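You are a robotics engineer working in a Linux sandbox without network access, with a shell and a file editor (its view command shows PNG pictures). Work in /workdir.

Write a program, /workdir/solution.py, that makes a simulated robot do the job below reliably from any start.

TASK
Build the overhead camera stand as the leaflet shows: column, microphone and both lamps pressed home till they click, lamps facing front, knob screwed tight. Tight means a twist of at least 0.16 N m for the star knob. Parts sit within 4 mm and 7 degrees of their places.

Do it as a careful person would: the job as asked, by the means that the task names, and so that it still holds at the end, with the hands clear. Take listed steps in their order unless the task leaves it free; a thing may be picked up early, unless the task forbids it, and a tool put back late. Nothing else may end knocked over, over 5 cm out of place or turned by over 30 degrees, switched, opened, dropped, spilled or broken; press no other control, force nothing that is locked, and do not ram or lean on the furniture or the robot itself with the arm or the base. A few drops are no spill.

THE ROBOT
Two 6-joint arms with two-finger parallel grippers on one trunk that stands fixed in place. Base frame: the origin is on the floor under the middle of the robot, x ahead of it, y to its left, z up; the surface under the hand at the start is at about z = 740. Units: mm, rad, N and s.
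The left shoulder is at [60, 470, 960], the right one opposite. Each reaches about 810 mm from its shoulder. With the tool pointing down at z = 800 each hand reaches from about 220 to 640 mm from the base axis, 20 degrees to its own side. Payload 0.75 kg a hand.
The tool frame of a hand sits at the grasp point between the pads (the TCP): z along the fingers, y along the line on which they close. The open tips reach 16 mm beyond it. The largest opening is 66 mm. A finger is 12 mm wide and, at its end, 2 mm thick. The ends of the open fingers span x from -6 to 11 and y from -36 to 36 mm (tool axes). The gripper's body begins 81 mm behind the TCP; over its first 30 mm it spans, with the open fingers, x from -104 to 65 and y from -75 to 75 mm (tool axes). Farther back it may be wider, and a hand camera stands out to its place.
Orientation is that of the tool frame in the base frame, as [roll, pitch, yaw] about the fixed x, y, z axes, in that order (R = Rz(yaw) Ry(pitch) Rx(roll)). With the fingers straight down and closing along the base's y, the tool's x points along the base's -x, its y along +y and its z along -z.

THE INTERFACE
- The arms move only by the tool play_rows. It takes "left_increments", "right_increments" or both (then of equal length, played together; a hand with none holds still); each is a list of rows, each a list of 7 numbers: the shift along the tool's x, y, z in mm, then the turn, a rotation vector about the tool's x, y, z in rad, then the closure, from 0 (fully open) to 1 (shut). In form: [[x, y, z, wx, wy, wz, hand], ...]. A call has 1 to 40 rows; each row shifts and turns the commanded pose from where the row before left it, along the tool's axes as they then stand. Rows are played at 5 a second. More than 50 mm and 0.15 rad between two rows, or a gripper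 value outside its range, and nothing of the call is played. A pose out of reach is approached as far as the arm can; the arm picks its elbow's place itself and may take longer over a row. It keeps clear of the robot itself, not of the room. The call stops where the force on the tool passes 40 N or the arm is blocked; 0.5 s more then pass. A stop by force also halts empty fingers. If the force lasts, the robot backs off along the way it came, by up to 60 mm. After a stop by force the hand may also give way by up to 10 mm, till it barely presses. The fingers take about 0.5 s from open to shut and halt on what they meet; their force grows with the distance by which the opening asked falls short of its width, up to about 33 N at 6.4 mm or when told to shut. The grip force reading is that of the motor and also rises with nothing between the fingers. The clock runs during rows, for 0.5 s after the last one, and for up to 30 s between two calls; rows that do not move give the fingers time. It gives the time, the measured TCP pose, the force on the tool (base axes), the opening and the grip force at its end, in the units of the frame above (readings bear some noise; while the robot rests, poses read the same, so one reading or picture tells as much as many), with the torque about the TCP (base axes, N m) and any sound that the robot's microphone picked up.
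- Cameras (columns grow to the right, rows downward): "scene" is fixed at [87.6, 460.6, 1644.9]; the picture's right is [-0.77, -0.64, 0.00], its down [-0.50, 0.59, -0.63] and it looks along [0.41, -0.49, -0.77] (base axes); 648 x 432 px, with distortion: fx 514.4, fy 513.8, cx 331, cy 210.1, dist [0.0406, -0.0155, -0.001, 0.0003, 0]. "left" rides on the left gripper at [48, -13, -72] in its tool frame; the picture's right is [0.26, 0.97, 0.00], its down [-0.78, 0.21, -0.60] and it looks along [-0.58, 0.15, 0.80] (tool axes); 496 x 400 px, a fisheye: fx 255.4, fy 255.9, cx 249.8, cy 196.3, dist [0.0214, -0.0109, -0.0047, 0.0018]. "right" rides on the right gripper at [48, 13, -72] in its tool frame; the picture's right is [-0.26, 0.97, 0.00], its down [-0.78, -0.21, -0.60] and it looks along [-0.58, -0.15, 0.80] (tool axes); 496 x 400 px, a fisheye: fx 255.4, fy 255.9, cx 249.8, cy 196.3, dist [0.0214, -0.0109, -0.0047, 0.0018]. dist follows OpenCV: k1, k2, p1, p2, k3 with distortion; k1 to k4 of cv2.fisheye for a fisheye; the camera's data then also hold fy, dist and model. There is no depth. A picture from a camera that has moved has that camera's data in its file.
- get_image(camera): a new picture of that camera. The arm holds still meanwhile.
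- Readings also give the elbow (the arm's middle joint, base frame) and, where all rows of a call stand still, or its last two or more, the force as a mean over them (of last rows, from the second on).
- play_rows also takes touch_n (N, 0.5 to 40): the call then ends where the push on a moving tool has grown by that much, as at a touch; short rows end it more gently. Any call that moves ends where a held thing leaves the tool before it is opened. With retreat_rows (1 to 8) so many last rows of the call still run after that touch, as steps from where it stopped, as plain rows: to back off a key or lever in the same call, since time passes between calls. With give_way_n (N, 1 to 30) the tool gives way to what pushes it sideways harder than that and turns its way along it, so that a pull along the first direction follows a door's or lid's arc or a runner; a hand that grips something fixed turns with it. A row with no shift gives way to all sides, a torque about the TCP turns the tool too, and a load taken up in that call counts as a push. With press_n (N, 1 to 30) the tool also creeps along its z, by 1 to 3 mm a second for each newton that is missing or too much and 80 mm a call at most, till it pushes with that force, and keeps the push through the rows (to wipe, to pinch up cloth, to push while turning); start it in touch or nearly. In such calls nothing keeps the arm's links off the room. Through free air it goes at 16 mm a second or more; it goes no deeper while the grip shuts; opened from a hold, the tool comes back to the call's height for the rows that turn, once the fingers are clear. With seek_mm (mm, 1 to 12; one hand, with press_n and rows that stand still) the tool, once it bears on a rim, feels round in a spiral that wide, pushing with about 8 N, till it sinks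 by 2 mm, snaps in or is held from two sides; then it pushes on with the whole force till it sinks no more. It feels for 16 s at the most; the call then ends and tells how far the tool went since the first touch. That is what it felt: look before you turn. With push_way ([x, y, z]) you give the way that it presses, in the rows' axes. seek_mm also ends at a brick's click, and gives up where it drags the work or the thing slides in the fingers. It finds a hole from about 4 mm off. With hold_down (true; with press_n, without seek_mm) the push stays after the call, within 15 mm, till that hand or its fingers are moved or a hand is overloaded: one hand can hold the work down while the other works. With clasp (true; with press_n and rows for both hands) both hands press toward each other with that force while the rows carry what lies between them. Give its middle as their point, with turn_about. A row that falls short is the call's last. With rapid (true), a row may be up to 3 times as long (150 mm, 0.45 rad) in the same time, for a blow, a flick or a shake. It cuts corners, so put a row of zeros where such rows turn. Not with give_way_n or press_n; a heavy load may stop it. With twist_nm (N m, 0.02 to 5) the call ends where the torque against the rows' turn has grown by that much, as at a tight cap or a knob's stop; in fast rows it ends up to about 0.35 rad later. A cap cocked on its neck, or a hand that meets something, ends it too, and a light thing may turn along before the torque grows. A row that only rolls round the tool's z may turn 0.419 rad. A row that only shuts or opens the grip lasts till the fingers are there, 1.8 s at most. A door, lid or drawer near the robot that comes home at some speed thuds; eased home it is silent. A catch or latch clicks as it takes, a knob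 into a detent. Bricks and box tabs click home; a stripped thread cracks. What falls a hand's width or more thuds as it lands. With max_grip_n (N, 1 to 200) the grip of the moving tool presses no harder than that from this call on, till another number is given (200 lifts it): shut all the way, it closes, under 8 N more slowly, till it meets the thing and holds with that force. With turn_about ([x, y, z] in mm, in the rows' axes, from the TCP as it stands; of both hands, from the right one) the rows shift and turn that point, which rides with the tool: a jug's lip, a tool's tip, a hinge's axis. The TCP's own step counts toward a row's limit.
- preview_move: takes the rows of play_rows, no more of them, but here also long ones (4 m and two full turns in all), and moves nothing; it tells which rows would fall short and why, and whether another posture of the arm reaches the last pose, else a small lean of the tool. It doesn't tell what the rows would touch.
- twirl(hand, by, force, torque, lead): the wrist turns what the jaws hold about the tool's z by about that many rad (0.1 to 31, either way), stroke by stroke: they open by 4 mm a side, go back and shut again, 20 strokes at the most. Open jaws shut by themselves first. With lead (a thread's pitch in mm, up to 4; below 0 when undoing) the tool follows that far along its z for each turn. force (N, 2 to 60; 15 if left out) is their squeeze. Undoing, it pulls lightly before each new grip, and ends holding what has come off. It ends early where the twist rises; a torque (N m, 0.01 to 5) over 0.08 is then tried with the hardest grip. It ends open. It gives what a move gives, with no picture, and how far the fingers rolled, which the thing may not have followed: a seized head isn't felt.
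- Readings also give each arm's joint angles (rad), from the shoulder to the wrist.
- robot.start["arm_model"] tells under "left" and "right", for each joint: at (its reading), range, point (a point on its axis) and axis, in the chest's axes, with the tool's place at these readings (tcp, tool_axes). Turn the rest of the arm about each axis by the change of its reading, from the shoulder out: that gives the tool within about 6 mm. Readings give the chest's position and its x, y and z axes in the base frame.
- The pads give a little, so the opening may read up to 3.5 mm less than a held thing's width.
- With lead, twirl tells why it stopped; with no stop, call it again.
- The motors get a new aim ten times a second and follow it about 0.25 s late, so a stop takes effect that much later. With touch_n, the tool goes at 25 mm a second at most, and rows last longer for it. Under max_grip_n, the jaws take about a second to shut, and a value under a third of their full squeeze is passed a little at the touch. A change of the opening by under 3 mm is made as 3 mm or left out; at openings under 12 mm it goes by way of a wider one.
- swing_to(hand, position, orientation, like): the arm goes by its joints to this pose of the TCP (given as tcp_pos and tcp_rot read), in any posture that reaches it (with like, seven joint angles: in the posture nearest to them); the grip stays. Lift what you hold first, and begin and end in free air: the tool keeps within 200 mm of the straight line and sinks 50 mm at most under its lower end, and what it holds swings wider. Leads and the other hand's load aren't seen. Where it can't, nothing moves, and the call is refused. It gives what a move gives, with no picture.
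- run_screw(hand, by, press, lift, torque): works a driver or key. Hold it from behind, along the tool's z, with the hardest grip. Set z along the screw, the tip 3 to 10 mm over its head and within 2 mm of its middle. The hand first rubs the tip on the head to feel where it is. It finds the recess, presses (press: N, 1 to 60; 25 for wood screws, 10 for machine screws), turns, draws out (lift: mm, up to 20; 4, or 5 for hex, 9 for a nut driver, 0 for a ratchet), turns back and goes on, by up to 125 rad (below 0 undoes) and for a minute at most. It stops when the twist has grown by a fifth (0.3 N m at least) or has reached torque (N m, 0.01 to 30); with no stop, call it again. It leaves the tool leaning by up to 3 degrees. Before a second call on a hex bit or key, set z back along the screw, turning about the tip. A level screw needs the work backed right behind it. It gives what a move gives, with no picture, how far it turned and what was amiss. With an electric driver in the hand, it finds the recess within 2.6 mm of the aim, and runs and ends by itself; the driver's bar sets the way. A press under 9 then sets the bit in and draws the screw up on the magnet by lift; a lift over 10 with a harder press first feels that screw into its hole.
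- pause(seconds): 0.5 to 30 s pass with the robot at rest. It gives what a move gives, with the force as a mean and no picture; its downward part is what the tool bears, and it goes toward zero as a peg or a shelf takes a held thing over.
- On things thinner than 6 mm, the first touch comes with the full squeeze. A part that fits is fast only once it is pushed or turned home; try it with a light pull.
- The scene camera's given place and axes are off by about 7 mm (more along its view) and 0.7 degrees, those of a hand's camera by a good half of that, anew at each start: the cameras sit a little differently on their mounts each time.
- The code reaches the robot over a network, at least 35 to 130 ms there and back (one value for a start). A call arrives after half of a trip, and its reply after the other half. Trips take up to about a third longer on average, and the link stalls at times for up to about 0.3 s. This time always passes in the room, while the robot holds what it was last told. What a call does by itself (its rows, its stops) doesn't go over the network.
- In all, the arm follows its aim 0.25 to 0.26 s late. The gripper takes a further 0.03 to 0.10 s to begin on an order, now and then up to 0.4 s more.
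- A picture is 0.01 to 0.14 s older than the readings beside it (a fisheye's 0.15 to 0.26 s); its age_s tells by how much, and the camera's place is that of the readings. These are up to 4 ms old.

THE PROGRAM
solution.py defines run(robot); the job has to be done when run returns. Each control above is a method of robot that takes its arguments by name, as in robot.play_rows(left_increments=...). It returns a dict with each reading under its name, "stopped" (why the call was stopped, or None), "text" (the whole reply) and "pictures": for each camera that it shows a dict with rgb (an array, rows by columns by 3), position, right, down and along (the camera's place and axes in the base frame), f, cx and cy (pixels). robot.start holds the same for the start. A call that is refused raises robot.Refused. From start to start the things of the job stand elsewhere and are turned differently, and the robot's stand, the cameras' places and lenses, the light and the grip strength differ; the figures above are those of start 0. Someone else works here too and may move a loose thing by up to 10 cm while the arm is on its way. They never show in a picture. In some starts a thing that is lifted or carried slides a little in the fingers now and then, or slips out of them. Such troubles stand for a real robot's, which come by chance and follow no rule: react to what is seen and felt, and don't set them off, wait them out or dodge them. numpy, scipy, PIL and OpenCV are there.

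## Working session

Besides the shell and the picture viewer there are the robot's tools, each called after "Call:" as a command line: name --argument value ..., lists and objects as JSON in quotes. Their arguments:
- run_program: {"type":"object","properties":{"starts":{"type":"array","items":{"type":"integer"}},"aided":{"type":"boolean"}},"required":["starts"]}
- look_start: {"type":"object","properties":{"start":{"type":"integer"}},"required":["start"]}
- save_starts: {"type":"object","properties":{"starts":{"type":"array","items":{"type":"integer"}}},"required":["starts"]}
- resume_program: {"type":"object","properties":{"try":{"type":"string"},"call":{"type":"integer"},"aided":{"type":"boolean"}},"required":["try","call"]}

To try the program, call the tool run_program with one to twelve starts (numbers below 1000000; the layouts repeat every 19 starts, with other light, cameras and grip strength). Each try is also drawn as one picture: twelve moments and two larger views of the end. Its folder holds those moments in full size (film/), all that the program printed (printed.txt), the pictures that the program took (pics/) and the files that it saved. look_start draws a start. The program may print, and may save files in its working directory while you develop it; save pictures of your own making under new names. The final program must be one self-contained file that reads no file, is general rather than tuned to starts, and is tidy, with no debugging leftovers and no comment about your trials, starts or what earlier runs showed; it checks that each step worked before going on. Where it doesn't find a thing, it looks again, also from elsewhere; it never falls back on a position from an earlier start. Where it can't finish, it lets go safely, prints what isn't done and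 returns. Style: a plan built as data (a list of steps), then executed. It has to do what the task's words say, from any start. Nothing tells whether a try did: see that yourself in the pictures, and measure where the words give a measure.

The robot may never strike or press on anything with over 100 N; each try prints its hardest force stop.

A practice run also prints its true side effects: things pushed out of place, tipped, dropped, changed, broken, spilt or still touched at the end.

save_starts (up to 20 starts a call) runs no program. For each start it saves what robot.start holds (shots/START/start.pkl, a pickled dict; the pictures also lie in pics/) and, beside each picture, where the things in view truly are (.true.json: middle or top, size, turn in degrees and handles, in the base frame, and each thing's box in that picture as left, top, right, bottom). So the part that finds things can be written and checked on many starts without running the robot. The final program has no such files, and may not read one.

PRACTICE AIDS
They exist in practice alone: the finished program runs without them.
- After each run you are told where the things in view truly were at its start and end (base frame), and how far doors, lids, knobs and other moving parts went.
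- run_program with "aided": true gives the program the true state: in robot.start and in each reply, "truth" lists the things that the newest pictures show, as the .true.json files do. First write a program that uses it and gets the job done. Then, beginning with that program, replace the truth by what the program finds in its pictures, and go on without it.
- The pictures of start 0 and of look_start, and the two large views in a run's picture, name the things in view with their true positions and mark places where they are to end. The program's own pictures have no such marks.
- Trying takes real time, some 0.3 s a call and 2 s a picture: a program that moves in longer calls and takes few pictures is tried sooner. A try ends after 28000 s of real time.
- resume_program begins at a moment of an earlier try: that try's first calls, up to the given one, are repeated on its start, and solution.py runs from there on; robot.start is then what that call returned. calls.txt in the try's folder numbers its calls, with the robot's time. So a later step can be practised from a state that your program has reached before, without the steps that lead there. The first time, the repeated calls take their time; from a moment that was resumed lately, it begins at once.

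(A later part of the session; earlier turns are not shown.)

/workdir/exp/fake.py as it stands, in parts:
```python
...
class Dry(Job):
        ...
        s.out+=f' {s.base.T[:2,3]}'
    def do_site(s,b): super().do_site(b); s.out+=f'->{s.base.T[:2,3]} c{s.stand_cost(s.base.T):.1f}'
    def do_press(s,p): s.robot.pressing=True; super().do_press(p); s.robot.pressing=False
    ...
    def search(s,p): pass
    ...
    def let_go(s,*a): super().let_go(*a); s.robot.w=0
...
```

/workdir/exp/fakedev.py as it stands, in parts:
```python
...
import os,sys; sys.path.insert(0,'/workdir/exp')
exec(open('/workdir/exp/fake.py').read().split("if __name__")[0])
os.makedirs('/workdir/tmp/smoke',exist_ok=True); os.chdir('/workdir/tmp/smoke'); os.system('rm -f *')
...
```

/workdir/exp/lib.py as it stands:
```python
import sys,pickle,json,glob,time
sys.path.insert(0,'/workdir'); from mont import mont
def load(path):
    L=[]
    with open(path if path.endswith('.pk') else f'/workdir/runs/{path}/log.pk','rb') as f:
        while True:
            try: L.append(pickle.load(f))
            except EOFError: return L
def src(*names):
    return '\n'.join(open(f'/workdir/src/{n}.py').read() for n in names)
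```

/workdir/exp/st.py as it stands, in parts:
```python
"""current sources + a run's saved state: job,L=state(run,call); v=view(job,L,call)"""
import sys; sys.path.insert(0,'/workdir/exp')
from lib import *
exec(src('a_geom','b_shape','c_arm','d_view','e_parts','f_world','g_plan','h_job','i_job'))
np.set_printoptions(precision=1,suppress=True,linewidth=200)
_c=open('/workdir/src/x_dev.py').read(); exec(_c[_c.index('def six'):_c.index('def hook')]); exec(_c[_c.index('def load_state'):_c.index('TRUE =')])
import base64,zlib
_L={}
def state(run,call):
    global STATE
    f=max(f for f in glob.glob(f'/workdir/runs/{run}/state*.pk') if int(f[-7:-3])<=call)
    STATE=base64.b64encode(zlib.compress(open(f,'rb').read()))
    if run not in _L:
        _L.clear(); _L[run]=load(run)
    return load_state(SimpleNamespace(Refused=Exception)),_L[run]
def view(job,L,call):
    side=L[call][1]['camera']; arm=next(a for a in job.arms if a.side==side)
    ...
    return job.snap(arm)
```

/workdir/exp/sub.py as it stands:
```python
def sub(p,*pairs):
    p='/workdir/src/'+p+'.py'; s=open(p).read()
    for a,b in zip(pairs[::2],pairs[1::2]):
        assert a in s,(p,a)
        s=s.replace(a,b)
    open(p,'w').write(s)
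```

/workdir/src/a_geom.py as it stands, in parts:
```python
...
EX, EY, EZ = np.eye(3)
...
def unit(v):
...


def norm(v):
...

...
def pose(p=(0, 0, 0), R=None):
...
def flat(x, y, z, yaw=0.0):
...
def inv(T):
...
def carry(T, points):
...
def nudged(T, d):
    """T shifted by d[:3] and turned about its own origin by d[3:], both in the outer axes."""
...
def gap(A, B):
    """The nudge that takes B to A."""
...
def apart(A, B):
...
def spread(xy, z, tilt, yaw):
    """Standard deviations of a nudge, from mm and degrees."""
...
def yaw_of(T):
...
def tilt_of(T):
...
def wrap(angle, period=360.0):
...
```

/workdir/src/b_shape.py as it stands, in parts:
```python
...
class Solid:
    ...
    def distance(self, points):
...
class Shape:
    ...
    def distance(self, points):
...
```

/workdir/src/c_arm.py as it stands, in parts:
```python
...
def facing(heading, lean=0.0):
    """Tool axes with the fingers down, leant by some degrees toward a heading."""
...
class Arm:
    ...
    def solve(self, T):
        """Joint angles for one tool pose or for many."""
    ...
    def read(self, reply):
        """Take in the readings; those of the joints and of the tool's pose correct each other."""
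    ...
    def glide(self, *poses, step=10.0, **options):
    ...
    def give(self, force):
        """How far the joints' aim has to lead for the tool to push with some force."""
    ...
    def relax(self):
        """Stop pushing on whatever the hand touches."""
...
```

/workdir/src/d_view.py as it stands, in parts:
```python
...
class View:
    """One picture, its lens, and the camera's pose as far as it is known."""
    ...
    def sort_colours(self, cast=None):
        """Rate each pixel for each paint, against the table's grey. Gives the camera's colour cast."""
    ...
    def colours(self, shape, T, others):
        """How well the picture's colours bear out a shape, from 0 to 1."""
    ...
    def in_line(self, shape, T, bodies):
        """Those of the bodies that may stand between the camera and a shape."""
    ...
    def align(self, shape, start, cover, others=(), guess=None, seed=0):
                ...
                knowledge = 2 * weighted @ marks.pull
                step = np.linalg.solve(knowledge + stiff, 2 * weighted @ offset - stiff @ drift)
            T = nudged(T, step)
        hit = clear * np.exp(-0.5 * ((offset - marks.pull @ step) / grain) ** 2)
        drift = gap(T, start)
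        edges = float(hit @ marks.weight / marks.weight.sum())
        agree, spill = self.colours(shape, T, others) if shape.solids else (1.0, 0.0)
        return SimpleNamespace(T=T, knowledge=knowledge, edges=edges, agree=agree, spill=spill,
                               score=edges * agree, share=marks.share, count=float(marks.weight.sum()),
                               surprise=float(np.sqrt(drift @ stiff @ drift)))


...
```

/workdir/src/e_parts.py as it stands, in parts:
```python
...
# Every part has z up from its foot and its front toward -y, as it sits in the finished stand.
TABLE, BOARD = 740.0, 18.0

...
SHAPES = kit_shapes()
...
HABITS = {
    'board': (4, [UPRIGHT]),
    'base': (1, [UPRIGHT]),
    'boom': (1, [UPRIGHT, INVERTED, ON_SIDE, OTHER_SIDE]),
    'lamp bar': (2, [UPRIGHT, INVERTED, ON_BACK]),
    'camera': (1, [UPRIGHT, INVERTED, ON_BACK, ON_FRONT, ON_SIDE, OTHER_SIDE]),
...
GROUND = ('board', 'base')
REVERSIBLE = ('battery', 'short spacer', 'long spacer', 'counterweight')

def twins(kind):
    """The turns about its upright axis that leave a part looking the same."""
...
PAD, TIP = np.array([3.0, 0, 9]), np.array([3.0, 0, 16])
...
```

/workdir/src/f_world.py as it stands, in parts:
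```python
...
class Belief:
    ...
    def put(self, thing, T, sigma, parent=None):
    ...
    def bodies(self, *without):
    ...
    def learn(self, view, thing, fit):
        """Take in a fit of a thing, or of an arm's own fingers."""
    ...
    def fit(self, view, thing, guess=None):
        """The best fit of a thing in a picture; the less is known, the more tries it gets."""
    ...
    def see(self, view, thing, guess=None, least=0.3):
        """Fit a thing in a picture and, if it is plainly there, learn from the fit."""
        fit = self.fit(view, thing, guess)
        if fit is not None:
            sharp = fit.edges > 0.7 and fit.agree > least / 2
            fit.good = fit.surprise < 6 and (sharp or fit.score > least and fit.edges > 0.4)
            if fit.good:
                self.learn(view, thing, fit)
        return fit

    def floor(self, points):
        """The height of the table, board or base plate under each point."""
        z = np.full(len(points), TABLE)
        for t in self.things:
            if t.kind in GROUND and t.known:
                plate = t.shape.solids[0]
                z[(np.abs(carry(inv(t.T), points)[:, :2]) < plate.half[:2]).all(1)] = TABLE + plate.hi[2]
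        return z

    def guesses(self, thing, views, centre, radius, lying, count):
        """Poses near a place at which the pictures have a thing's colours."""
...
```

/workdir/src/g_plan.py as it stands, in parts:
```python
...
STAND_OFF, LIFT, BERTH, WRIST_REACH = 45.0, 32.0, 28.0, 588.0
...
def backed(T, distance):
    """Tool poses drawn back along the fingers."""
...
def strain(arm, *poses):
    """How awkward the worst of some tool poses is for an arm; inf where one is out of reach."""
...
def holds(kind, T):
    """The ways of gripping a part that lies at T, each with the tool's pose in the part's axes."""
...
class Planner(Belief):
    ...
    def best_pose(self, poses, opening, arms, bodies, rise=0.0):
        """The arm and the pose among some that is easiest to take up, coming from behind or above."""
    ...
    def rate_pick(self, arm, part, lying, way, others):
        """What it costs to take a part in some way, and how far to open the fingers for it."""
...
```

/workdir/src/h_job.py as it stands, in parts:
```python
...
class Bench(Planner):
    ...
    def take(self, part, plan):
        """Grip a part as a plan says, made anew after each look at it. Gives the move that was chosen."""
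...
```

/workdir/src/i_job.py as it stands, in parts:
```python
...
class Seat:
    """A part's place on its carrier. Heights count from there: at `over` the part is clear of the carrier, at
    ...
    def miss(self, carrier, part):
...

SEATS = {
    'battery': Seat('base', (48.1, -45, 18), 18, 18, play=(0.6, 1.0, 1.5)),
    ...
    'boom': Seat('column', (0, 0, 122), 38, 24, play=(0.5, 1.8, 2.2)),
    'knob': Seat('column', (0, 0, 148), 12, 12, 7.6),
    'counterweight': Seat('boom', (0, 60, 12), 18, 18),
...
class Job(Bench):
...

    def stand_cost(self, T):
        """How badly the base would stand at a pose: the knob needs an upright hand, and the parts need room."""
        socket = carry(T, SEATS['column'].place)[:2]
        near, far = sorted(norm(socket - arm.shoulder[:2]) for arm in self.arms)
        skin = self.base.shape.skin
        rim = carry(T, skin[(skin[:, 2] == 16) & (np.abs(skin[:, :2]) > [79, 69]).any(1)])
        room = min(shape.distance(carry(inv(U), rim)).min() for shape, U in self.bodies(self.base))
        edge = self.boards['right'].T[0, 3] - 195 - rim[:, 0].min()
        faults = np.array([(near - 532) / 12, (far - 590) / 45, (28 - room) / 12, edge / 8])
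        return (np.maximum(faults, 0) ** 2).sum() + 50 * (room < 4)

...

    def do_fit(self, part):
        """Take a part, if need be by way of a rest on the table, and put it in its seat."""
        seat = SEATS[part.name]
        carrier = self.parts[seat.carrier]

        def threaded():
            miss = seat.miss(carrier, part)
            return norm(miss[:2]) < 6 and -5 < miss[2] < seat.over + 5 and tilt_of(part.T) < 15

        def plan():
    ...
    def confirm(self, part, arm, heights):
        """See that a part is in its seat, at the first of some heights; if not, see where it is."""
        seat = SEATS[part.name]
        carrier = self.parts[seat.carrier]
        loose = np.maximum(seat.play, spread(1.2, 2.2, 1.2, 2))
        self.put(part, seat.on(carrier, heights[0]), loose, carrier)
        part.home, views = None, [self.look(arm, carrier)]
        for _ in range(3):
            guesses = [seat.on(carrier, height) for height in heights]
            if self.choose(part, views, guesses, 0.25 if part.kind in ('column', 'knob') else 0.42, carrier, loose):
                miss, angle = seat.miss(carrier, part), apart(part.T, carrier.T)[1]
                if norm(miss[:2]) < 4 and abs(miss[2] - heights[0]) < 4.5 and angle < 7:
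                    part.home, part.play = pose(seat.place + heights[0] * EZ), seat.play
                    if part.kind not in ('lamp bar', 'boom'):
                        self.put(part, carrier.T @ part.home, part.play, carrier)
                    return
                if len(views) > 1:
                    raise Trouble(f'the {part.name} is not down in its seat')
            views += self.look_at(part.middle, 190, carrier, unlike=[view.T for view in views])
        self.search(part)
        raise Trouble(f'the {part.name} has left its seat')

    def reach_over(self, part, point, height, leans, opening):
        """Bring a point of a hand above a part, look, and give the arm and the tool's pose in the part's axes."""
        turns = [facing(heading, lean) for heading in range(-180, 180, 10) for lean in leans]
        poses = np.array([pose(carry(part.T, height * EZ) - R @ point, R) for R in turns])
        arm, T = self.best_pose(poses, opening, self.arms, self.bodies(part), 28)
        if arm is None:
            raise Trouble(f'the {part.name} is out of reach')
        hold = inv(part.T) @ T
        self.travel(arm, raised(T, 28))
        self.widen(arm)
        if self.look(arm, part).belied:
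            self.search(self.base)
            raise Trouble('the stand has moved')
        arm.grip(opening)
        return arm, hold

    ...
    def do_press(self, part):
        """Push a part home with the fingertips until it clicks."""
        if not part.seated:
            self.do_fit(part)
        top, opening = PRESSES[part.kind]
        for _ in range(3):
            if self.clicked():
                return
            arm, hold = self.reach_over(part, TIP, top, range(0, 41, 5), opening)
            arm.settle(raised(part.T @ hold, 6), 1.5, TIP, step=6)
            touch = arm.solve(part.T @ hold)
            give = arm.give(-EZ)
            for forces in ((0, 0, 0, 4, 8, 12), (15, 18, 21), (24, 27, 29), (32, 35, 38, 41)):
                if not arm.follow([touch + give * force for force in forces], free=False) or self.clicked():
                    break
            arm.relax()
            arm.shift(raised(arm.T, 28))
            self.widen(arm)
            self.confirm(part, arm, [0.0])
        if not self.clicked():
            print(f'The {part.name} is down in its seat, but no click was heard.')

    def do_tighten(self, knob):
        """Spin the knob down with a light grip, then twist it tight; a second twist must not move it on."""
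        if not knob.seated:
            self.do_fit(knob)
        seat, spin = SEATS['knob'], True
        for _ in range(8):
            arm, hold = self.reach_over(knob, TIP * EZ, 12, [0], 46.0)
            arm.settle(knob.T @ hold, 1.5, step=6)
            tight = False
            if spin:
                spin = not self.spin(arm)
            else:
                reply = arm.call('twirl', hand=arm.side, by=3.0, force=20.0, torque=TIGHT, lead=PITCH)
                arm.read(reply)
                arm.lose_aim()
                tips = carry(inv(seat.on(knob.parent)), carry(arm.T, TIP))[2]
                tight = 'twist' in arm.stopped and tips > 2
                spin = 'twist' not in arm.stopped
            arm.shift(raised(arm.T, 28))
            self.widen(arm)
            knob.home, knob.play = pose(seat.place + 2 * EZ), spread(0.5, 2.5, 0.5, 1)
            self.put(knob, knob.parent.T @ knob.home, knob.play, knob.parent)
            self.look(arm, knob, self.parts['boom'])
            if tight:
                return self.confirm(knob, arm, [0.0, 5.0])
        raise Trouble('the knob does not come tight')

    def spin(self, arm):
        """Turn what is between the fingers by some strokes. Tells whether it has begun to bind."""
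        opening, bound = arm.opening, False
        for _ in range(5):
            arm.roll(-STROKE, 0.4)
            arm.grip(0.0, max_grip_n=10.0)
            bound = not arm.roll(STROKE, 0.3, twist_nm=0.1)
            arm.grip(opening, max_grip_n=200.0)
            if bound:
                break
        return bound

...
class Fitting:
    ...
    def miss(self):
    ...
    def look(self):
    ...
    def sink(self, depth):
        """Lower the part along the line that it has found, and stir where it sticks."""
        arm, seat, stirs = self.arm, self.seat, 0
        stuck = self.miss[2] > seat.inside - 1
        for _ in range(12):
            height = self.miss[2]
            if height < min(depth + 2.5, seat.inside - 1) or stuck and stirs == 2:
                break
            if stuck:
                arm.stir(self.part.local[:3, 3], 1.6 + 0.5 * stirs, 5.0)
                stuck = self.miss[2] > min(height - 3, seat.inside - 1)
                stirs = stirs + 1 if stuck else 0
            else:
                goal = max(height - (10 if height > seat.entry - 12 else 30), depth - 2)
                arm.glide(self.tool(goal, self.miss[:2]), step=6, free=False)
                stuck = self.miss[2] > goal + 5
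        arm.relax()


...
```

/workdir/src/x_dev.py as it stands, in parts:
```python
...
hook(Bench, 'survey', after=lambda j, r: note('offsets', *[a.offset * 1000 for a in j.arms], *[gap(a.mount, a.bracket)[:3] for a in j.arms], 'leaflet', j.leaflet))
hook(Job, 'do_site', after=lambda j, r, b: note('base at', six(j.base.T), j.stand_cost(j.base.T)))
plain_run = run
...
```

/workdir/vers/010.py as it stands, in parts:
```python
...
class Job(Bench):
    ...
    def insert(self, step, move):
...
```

```bash
cd /workdir && python3 - <<'EOF'
import sys; sys.path.insert(0,'exp')
from sub import sub
s=open('src/i_job.py').read()
a,b=s.index('    def stand_cost'),s.index('    def do_fit')
s=s[:a]+'''    def stand_cost(self, poses):
        """How badly the base would stand at some poses: the knob needs an upright hand, and the parts need room."""
        def placed(points):
            return np.asarray(points) @ poses[:, :3, :3].transpose(0, 2, 1) + poses[:, None, :3, 3]

        socket, skin = placed([SEATS['column'].place])[:, 0, :2], self.base.shape.skin
        near, far = np.sort([np.linalg.norm(socket - arm.shoulder[:2], axis=1) for arm in self.arms], axis=0)
        rim = placed(skin[(skin[:, 2] == 16) & (np.abs(skin[:, :2]) > [79, 69]).any(1)])
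        room = np.min([shape.distance(carry(inv(T), rim.reshape(-1, 3))).reshape(len(poses), -1).min(1)
                       for shape, T in self.bodies(self.base)], axis=0)
        edge = rim[..., 0].min(1) - self.boards['right'].T[0, 3] + TABLE_EDGE
        faults = np.array([(near - 532) / 12, (far - 590) / 45, (28 - room) / 12, (22 - edge) / 8])
        return (np.maximum(faults, 0) ** 2).sum(0) + 50 * (room < 4)

    def better_site(self):
        """The nudge that would bring the base to a better place, or None."""
        here = self.base.T
        askew = np.radians(wrap(-90 - yaw_of(here)))
        ways = np.array(list(product(range(24, -241, -12), range(-120, 121, 12), [0], [0], [0], (0, askew / 2, askew))))
        costs = self.stand_cost(np.array([nudged(here, way) for way in ways]))
        costs += np.linalg.norm(ways * [1, 2.5, 0, 0, 0, 150], axis=1) / 250
        now = self.stand_cost(here[None])[0]
        for i in np.argsort(costs):
            if costs[i] > now - 0.6:
                return None
            if self.stand_cost(np.array([nudged(here, ways[i] * n / 8) for n in range(1, 8)])).max() < now + 25:
                return ways[i]

    def plan_drag(self):
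        base, way, options = self.base, self.better_site(), []
        for arm, hold in product(self.arms, holds('base', base.T) if way is not None else []):
            T = base.T @ hold.tool
            weak = 4 * (abs(T[:3, 1] @ unit(way[:3])) < 0.7) + 3 * (hold.cost > 0.3)
            goal = nudged(base.T, way / max(1, norm(way[:3]) / (40 if weak else 80), abs(way[5]) / 0.25))
            cost = strain(arm, T, backed(T, STAND_OFF), goal @ hold.tool)
            if np.isfinite(cost):
                extra, opening = self.rate_pick(arm, base, base.T, hold, self.bodies())
                cost += extra + weak + 0.1 * np.abs(arm.solve(T) - arm.joints).sum()
                options.append(SimpleNamespace(cost=cost, arm=arm, lying=base.T, hold=hold, opening=opening, seat=goal))
        return min((o for o in options if np.isfinite(o.cost)), key=lambda o: o.cost, default=None)

    def do_site(self, base):
        """Draw the base to where both arms can work on it."""
        for _ in range(6):
            if self.better_site() is None:
                return
            move = self.take(base, self.plan_drag)
            arm = move.arm
            local = inv(arm.T) @ base.T
            goal = move.seat @ inv(local)
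            push = arm.give(12 * unit(gap(goal, arm.T)[:3]))
            for _ in range(3):
                if not arm.glide(goal, free=False, push=push) or apart(goal, arm.T)[0] < 5:
                    break
                push = push + 0.6 * (arm.solve(goal) - arm.joints)
            moved = arm.T @ local
            self.put(base, flat(*moved[:2, 3], TABLE, yaw_of(moved)), spread(5, 0.3, 0.1, 4))
            self.let_go(arm)
            if base not in self.look(arm, base).fits:
                self.search(base)

'''+s[b:]
open('src/i_job.py','w').write(s)
sub('e_parts','TABLE, BOARD = 740.0, 18.0','TABLE, BOARD, TABLE_EDGE = 740.0, 18.0, 219.0',
"REVERSIBLE = (","SIDED = ('lamp', 'camera')\nREVERSIBLE = (")
sub('i_job','''                stuck = self.miss[2] > min(height - 3, seat.inside - 1)
''','''                stuck = self.miss[2] > height - 2.5
''',
"'knob': Seat('column', (0, 0, 148), 12, 12, 7.6),","'knob': Seat('column', (0, 0, 148), 12, 12, 7.6, play=(0.5, 0.7, 20)),",
'''            miss = seat.miss(carrier, part)
            return norm(miss[:2]) < 6 and -5 < miss[2] < seat.over + 5 and tilt_of(part.T) < 15
''','''            miss = seat.miss(carrier, part)
            return norm(miss[:2]) < 6 and -5 < miss[2] < seat.over + 5 and skew(carrier, part) < 15
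''',
"miss, angle = seat.miss(carrier, part), apart(part.T, carrier.T)[1]","miss = seat.miss(carrier, part)","< 4.5 and angle < 7:","< 4.5 and skew(carrier, part) < 7:",
'''SEATS = {''','''def skew(carrier, part):
    """By how many degrees a part is turned from the way in which it belongs on its carrier."""
    if not HABITS[part.kind][0]:
        return tilt_of(inv(carrier.T) @ part.T)
    return min(apart(carrier.T @ twin, part.T)[1] for twin in twins(part.kind))


SEATS = {''',
'''        turns = [facing(heading, lean) for heading in range(-180, 180, 10) for lean in leans]
        poses = np.array([pose(carry(part.T, height * EZ) - R @ point, R) for R in turns])
        arm, T = self.best_pose(poses, opening, self.arms, self.bodies(part), 28)
        if arm is None:
            raise''','''        for choice in leans:
            turns = [facing(heading, lean) for heading in range(-180, 180, 10) for lean in choice]
            poses = np.array([pose(carry(part.T, height * EZ) - R @ point, R) for R in turns])
            arm, T = self.best_pose(poses, opening, self.arms, self.bodies(part), 28)
            if arm:
                break
        else:
            raise''',
"TIP, top, range(0, 41, 5), opening)","TIP, top, [range(0, 41, 5)], opening)",
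"self.reach_over(knob, TIP * EZ, 12, [0], 46.0)","self.reach_over(knob, PAD * EZ, 20, np.arange(0, 16, 3)[:, None], 46.0)",
"spread(0.5, 2.5, 0.5, 1)","spread(0.5, 2.5, 0.5, 20)",
'''        opening, bound = arm.opening, False
''','''        opening, bound = arm.opening, False
        arm.relax()
''')
sub('x_dev',"j.stand_cost(j.base.T)","j.stand_cost(j.base.T[None])")
sub('f_world','''            if fit.good:
                self.learn(view, thing, fit)
        return fit
''','''            if fit.good:
                self.learn(view, thing, fit)
                if thing.kind in SIDED:
                    self.tell_sides(view, thing, fit)
        return fit

    def tell_sides(self, view, thing, fit):
        """Turn a thing round where its colours say so, and note whether they have plainly told."""
        others, half_turn = view.in_line(thing.shape, thing.T, self.bodies(thing)), flat(0, 0, 0, 180)
        this, that = (view.colours(thing.shape, T, others)[0] for T in (thing.T, thing.T @ half_turn))
        if that > this + 0.08:
            thing.local, fit.score = thing.local @ half_turn, fit.edges * that
        fit.told = abs(this - that) > 0.08
''')
sub('d_view',"score=edges * agree, share","score=edges * agree, told=False, share")
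s=open('exp/fake.py').read().replace("s.stand_cost(s.base.T):.1f}","s.stand_cost(s.base.T[None])[0]:.1f} y{yaw_of(s.base.T):.0f}"); open('exp/fake.py','w').write(s)
EOF
cat > exp/sides.py <<'EOF'
from st import *
for f in sorted(glob.glob('/workdir/tmp/looks_*.pk')):
    out={}
    for d in pickle.load(open(f,'rb')):
        names=[n for n,(k,T) in d['poses'].items() if k in SIDED and n in d['fits']]
        if not names: continue
        v=View(d['pic']); v.T,v.free=d['T'],d['free']; v.sort_colours(d['cast'])
        for n in names:
            k,T=d['poses'][n]; o=v.in_line(SHAPES[k],T,[(SHAPES[k2],U) for m,(k2,U) in d['poses'].items() if m!=n])
            a,b=(v.colours(SHAPES[k],U,o)[0] for U in (T,T@flat(0,0,0,180))); out.setdefault(n,[]).append(round(100*(a-b)))
    for n,v in out.items(): print(f[-10:-3],n,*v)
EOF
cd exp; python3 sides.py
```

```text
_start0 left lamp 13 15 22 22 21 21 15 2 3 21 18 7 12 12 13 13 9 9 8
_start0 right lamp 19 21 29 29 20 1 1 0 0 -1 0 0 13 12 10 9 12 11 11 11 12 10
start17 left lamp 16 19 26 25 25 25 18 10 11 10 9 10 8 0 0 2 14 18 15 16
start17 right lamp 0 0 0 0 0 0 0 14 12 12 0 5 0 5 22 18 23 32
start17 camera 15 18 15 19 19 20 19
_start2 left lamp -16 -16 -28 -30 -30 -30 -22 -6 -5 -7 -22 -1 -1 0 0 0
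_start2 right lamp 13 15 23 23 9 1 0 0 0 0 0 0 7 6 5 4 3 4 4 4 4 6 6 5 16 16 17 15 14 15 2 22 26 31 23
_start2 camera 16 18 18 18 18 19 20
_start9 left lamp 13 16 24 23 22 22 15 15 12 15 12 7 18 14 15 20 18 23 39 0 -1 25 5
_start9 right lamp 34 36 43 42 43 42 35 3 2 14 15 21 19 0 9 22 13 12 11 14 16 21 27 33 17 24 28 31 26
_start9 camera 16 16 14 16 16 17 18
```

```bash
cd /workdir; ls; wc -l src/*
```

```text
__pycache__
build.sh
dev.sh
exp
mont.py
nt.sh
pics
runs
shots
solution.py
src
start0
tmp
vers
    96 src/a_geom.py
   216 src/b_shape.py
   220 src/c_arm.py
   294 src/d_view.py
    31 src/e1.py
    23 src/e2.py
   171 src/e_parts.py
   240 src/f_world.py
   242 src/g_plan.py
   266 src/h_job.py
   388 src/i_job.py
   196 src/x_dev.py
     2 src/y_state.py
    35 src/z_exp.py
  2420 total
```

```bash
cd /workdir; cat src/h_job.py
```

```text
# ---------------------------------------------------------------- looking and handling
SLIDES = spread(0.3, 0.3, 0.5, 0.5), np.r_[4, 1, 4, 0.04, 0.17, 0.04], np.r_[9, 1.5, 9, 0.1, 0.4, 0.1]
SHIFTS = spread(0.25, 0.05, 0.03, 0.15), spread(4, 0.3, 0.3, 3)


class Bench(Planner):
    """Both arms at work: looking, taking, setting down."""

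    def __init__(self, robot):
        arms = [Arm(robot, side) for side in ('left', 'right')]
        self.boards = {arm.side: Thing(arm.side + ' board', 'board') for arm in arms}
        self.parts = {'base': Thing('base'), **{name: Thing(name, nest[0]) for name, nest in NESTS.items()}}
        super().__init__(arms, [*self.boards.values(), *self.parts.values()])
        self.base, self.busy = self.parts['base'], list(arms)

    def travel(self, arm, goal):
        """Go to a pose by a clear way, with the other arm out of the way."""
        for other in self.busy:
            if other is not arm:
                self.park(other)
        self.busy = [arm]
        self.go(arm, goal)

    def go(self, arm, goal):
        arm.resync()
        distance, angle = apart(goal, arm.T)
        if not (arm.glide(goal) if distance < 20 and angle < 8 else arm.follow(self.way(arm, goal), rest=3)):
            raise Trouble(f'the {arm.side} arm was stopped')

    def park(self, arm):
        self.go(arm, pose((330, 500 * arm.outward, 1030), facing(0)))

    def snap(self, arm):
        view = arm.picture()
        mask_fingers(view)
        arm.cast = view.sort_colours(arm.cast)
        self.doubt(arm, np.full(6, 0.0012))
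        return view

    def look(self, arm, *watched):
        """Take a picture and learn from all that is known in it. Its fits tell what was seen."""
        view = self.snap(arm)
        view.fits = {}
        near = [t for t in self.things if t.known and not isinstance(t.parent, Arm) and
                (t in watched or norm(t.middle - view.T[:3, 3]) < 260 + 1.2 * t.shape.size)]
        loose = sorted((t for t in near if t.root is not self.base), key=lambda t: -t.shape.size)
        for thing in loose:
            if thing not in watched:
                self.see(view, thing, least=0.45)
        self.track_stand(view, [t for t in near if t not in loose], watched)
        for thing in watched:
            if thing in loose:
                self.track(view, [thing], [partial(self.doubt, thing, sigma) for sigma in SHIFTS])
        if arm.load:
            self.track(view, [arm.load], [partial(self.doubt, arm.load, sigma, arm.load.pivot) for sigma in SLIDES])
        return view

    def track(self, view, things, doubts):
        """Fit things, with more and more doubt of their poses until they fit well. Gives how well they do."""
        before, best = self.snapshot(), (-1.0, None, {})
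        for doubt in doubts:
            doubt()
            fits = {t: fit for t in things for fit in [self.see(view, t)] if fit}
            counts = np.array([fit.count for fit in fits.values()])
            edges = counts @ [fit.edges * fit.good for fit in fits.values()] / max(counts.sum(), 1)
            if edges > best[0] + 0.06:
                best = edges, self.snapshot() if edges else before, fits
            self.restore(before)
            if not fits or edges > 0.72:
                break
        self.restore(best[1])
        self.aim(view)
        view.fits.update({t: fit for t, fit in best[2].items() if fit.good})
        return best[0]

    def track_stand(self, view, parts, watched):
        """Follow the stand by those of its parts that show best; a picture that belies it is marked."""
        def steady():
            self.doubt(self.base, SHIFTS[0])
            for part in parts:
                if part.seated:
                    self.doubt(part, part.play / 10)

        def shaken():
            base = self.base.T
            self.put(self.base, flat(*base[:2, 3], TABLE, yaw_of(base)), SHIFTS[1])
            for part in parts:
                if part.seated:
                    self.put(part, part.parent.T @ part.home, part.play, part.parent)

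        self.aim(view)
        counts = {t: view.marks(t.shape, t.T, view.in_line(t.shape, t.T, self.bodies(t))).weight.sum() for t in parts}
        shown = sorted((t for t in parts if counts[t] > 25), key=lambda t: -counts[t] * (1 + (t is self.base)))
        shown = [t for i, t in enumerate(shown) if i < 4 or t in watched]
        edges = self.track(view, shown, [steady, shaken])
        view.belied = sum(counts[t] for t in shown) > 200 and edges < 0.25

    def look_at(self, point, distance, *watched, arms=None, unlike=()):
        arms = arms or [arm for arm in self.arms if not arm.load]
        arm, T = self.viewpoint(np.array(point, float), distance, arms, unlike)
        if arm is None:
            return []
        self.travel(arm, T)
        arm.grip(WIDEST)
        return [self.look(arm, *watched)]

    def gauge_fingers(self, arm):
        """Learn how the camera sits on the hand, from the outline of the fingers."""
        for _ in range(3):
            view = arm.picture()
            shape, cover = fingers_shape(arm.width, arm.mount), self.cover(view, arm)
            fit = max((view.align(shape, arm.T, cover, seed=seed) for seed in range(5)), key=lambda f: f.edges)
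            if fit.edges > 0.9:
                break
            self.go(arm, nudged(arm.T, np.r_[15, 0, 0, 0, 0, 0.25]))
        self.learn(view, arm, fit)

    def find_board(self, arm):
        board = self.boards[arm.side]
        for x, y in ((450, 270), (420, 380), (440, 160), (560, 300), (330, 280)):
            spot = np.array([x, y * arm.outward, TABLE])
            self.travel(arm, self.viewpoint(spot, 350, [arm])[1])
            if arm.cast is None:
                self.gauge_fingers(arm)
            view = self.snap(arm)
            before = self.snapshot()
            if self.find(board, [view.silhouette()], spot[:2], 200):
                board.local = board.local @ flat(0, 0, 0, 90 * round((-90 - yaw_of(board.T)) / 90))
                self.doubt(arm, np.full(6, 0.006))
                self.doubt(board, spread(3, 0, 0, 1))
                fit = self.see(view, board)
                if fit and fit.good and fit.edges > 0.7 and fit.share > 0.6:
                    return view
                self.restore(before)
        raise Trouble(f'the {board.name} is not to be seen')

    def survey(self):
        """Find the boards, the base and the parts."""
        views = []
        for arm in self.arms[::-1]:
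            views.append(self.find_board(arm))
            board = self.boards[arm.side]
            if arm.side == 'right':
                self.leaflet = board.T[:2, 3] + [135, 320]
            for x, y in ((110, 130), (-120, 130), (-20, -170)):
                views += self.look_at(board.T[:3, 3] + [x, y * arm.outward, 0], 330, arms=[arm])
            if not self.base.known:
                self.find(self.base, views[-4:], (500, 0), 250)
        for name, (_, side, nest) in NESTS.items():
            board, part = self.boards[side], self.parts[name]
            part.place = carry(board.T, nest)
            self.choose(part, views, [board.T @ pose(nest)], 0.4, board, spread(1.5, 0.7, 0.7, 2))
        for name, (_, side, _) in NESTS.items():
            if not self.parts[name].known:
                self.find(self.parts[name], views, self.boards[side].T[:2, 3], 215)
        for part in self.parts.values():
            if not part.known:
                self.search(part)
        behind = [carry(t.T, t.shape.skin)[:, 0].max() + 10 for t in self.things if t.T[1, 3] < 0]
        self.leaflet[0] = max([self.leaflet[0], *behind])

    def search(self, part):
        """Look for a part, first round its last place and then all over the bench."""
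        place, views = part.middle[:2] if part.known else part.place[:2], []
        part.home = None
        for _ in range(2):
            views += self.look_at([*place, TABLE + BOARD], 300, unlike=[v.T for v in views])
        if self.find(part, views, place, 150):
            return
        spots = [np.array([x, y]) for x in (300, 450, 600) for y in range(-520, 521, 173)]
        for spot in sorted(spots, key=lambda spot: norm(spot - place)):
            views += self.look_at([*spot, TABLE], 330)
            if self.find(part, views[-4:], spot, 170):
                return
        raise Trouble(f'the {part.name} is not to be found')

    def take(self, part, plan):
        """Grip a part as a plan says, made anew after each look at it. Gives the move that was chosen."""
        if any(arm.load for arm in self.arms):
            raise Trouble('a hand is not free')
        seen = False
        for _ in range(8):
            if not part.known:
                self.search(part)
            move = plan()
            if move is None:
                self.search(part)
                raise Trouble(f'the {part.name} cannot be gripped')
            arm, T = move.arm, move.lying @ move.hold.tool
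            distance, angle = apart(backed(T, STAND_OFF), arm.T)
            if seen and distance < 14 and angle < 12:
                if self.close_on(part, move):
                    return move
                seen = False
            else:
                self.travel(arm, backed(T, STAND_OFF))
                arm.grip(WIDEST)
                seen = part in self.look(arm, part).fits
            if not seen:
                self.search(part)
        raise Trouble(f'the {part.name} could not be taken')

    def close_on(self, part, move):
        arm, hold = move.arm, move.hold
        part.local = part.local @ inv(part.T) @ move.lying
        arm.grip(move.opening)
        arm.settle(backed(part.T @ hold.tool, 22), 3.0)
        if part not in self.look(arm, part).fits:
            arm.shift(backed(arm.T, 25))
            return False
        arm.settle(part.T @ hold.tool, 2.2, PAD, step=7)
        local = inv(arm.T) @ part.T
        arm.grip(0.0)
        if not -5 < arm.width - hold.width < 3:
            arm.grip(move.opening)
            arm.shift(backed(arm.T, STAND_OFF))
            return False
        if part is not self.base:
            centre, across = carry(local, hold.centre), local[:3, :3] @ hold.tool[:3, 1]
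            if hold.round:
                across = unit(EY - local[1, 2] * local[:3, 2])
            R = rot(np.cross(across, EY)) @ local[:3, :3]
            part.parent, part.local, part.pivot = arm, pose(centre * [1, 0, 1] - R @ hold.centre, R), hold.centre
            self.forget(part, np.full(6, 1e-3))
            self.doubt(part, np.r_[1.2, 0.6, 1.2, np.radians([1, 2.5, 1])], part.pivot)
            arm.load, part.home = part, None
        return True

    def let_go(self, arm):
        """Open the fingers, draw back, and open them wide if there is room."""
        part, width = arm.load, arm.width
        arm.relax()
        if part:
            self.put(part, part.T, spread(1.5, 2, 1.5, 3))
            arm.load, part.pivot = None, np.zeros(3)
        arm.grip(min(width + 11, WIDEST))
        arm.shift(backed(arm.T, 32))
        self.widen(arm)

    def widen(self, arm):
        for opening in (WIDEST, 50.0, 30.0):
            if opening > arm.opening and self.room(arm, opening, [arm.T], self.bodies()) > 5:
                arm.grip(opening)

    def set_down(self, arm, rest):
        part = arm.load
        self.travel(arm, raised(rest, 20) @ inv(part.local))
        self.look(arm, part)
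        arm.glide(raised(rest, -2) @ inv(part.local), step=5, free=False)
        self.let_go(arm)
        self.look(arm, part)

    def recover(self):
        """After trouble, get both hands empty and into free air."""
        for arm in self.arms:
            part = arm.load
            if part and arm.empty:
                part.place, part.parent, part.local, part.pivot, arm.load = part.middle, None, None, np.zeros(3), None
            elif part and self.clearance(carry(part.T, part.shape.skin), self.bodies(part)) < 0:
                self.let_go(arm)
            elif part:
                self.set_down(arm, self.plan_rest(arm))
            if not arm.load and self.room(arm, arm.width, [arm.T], self.bodies()) < 12:
                self.let_go(arm)
```

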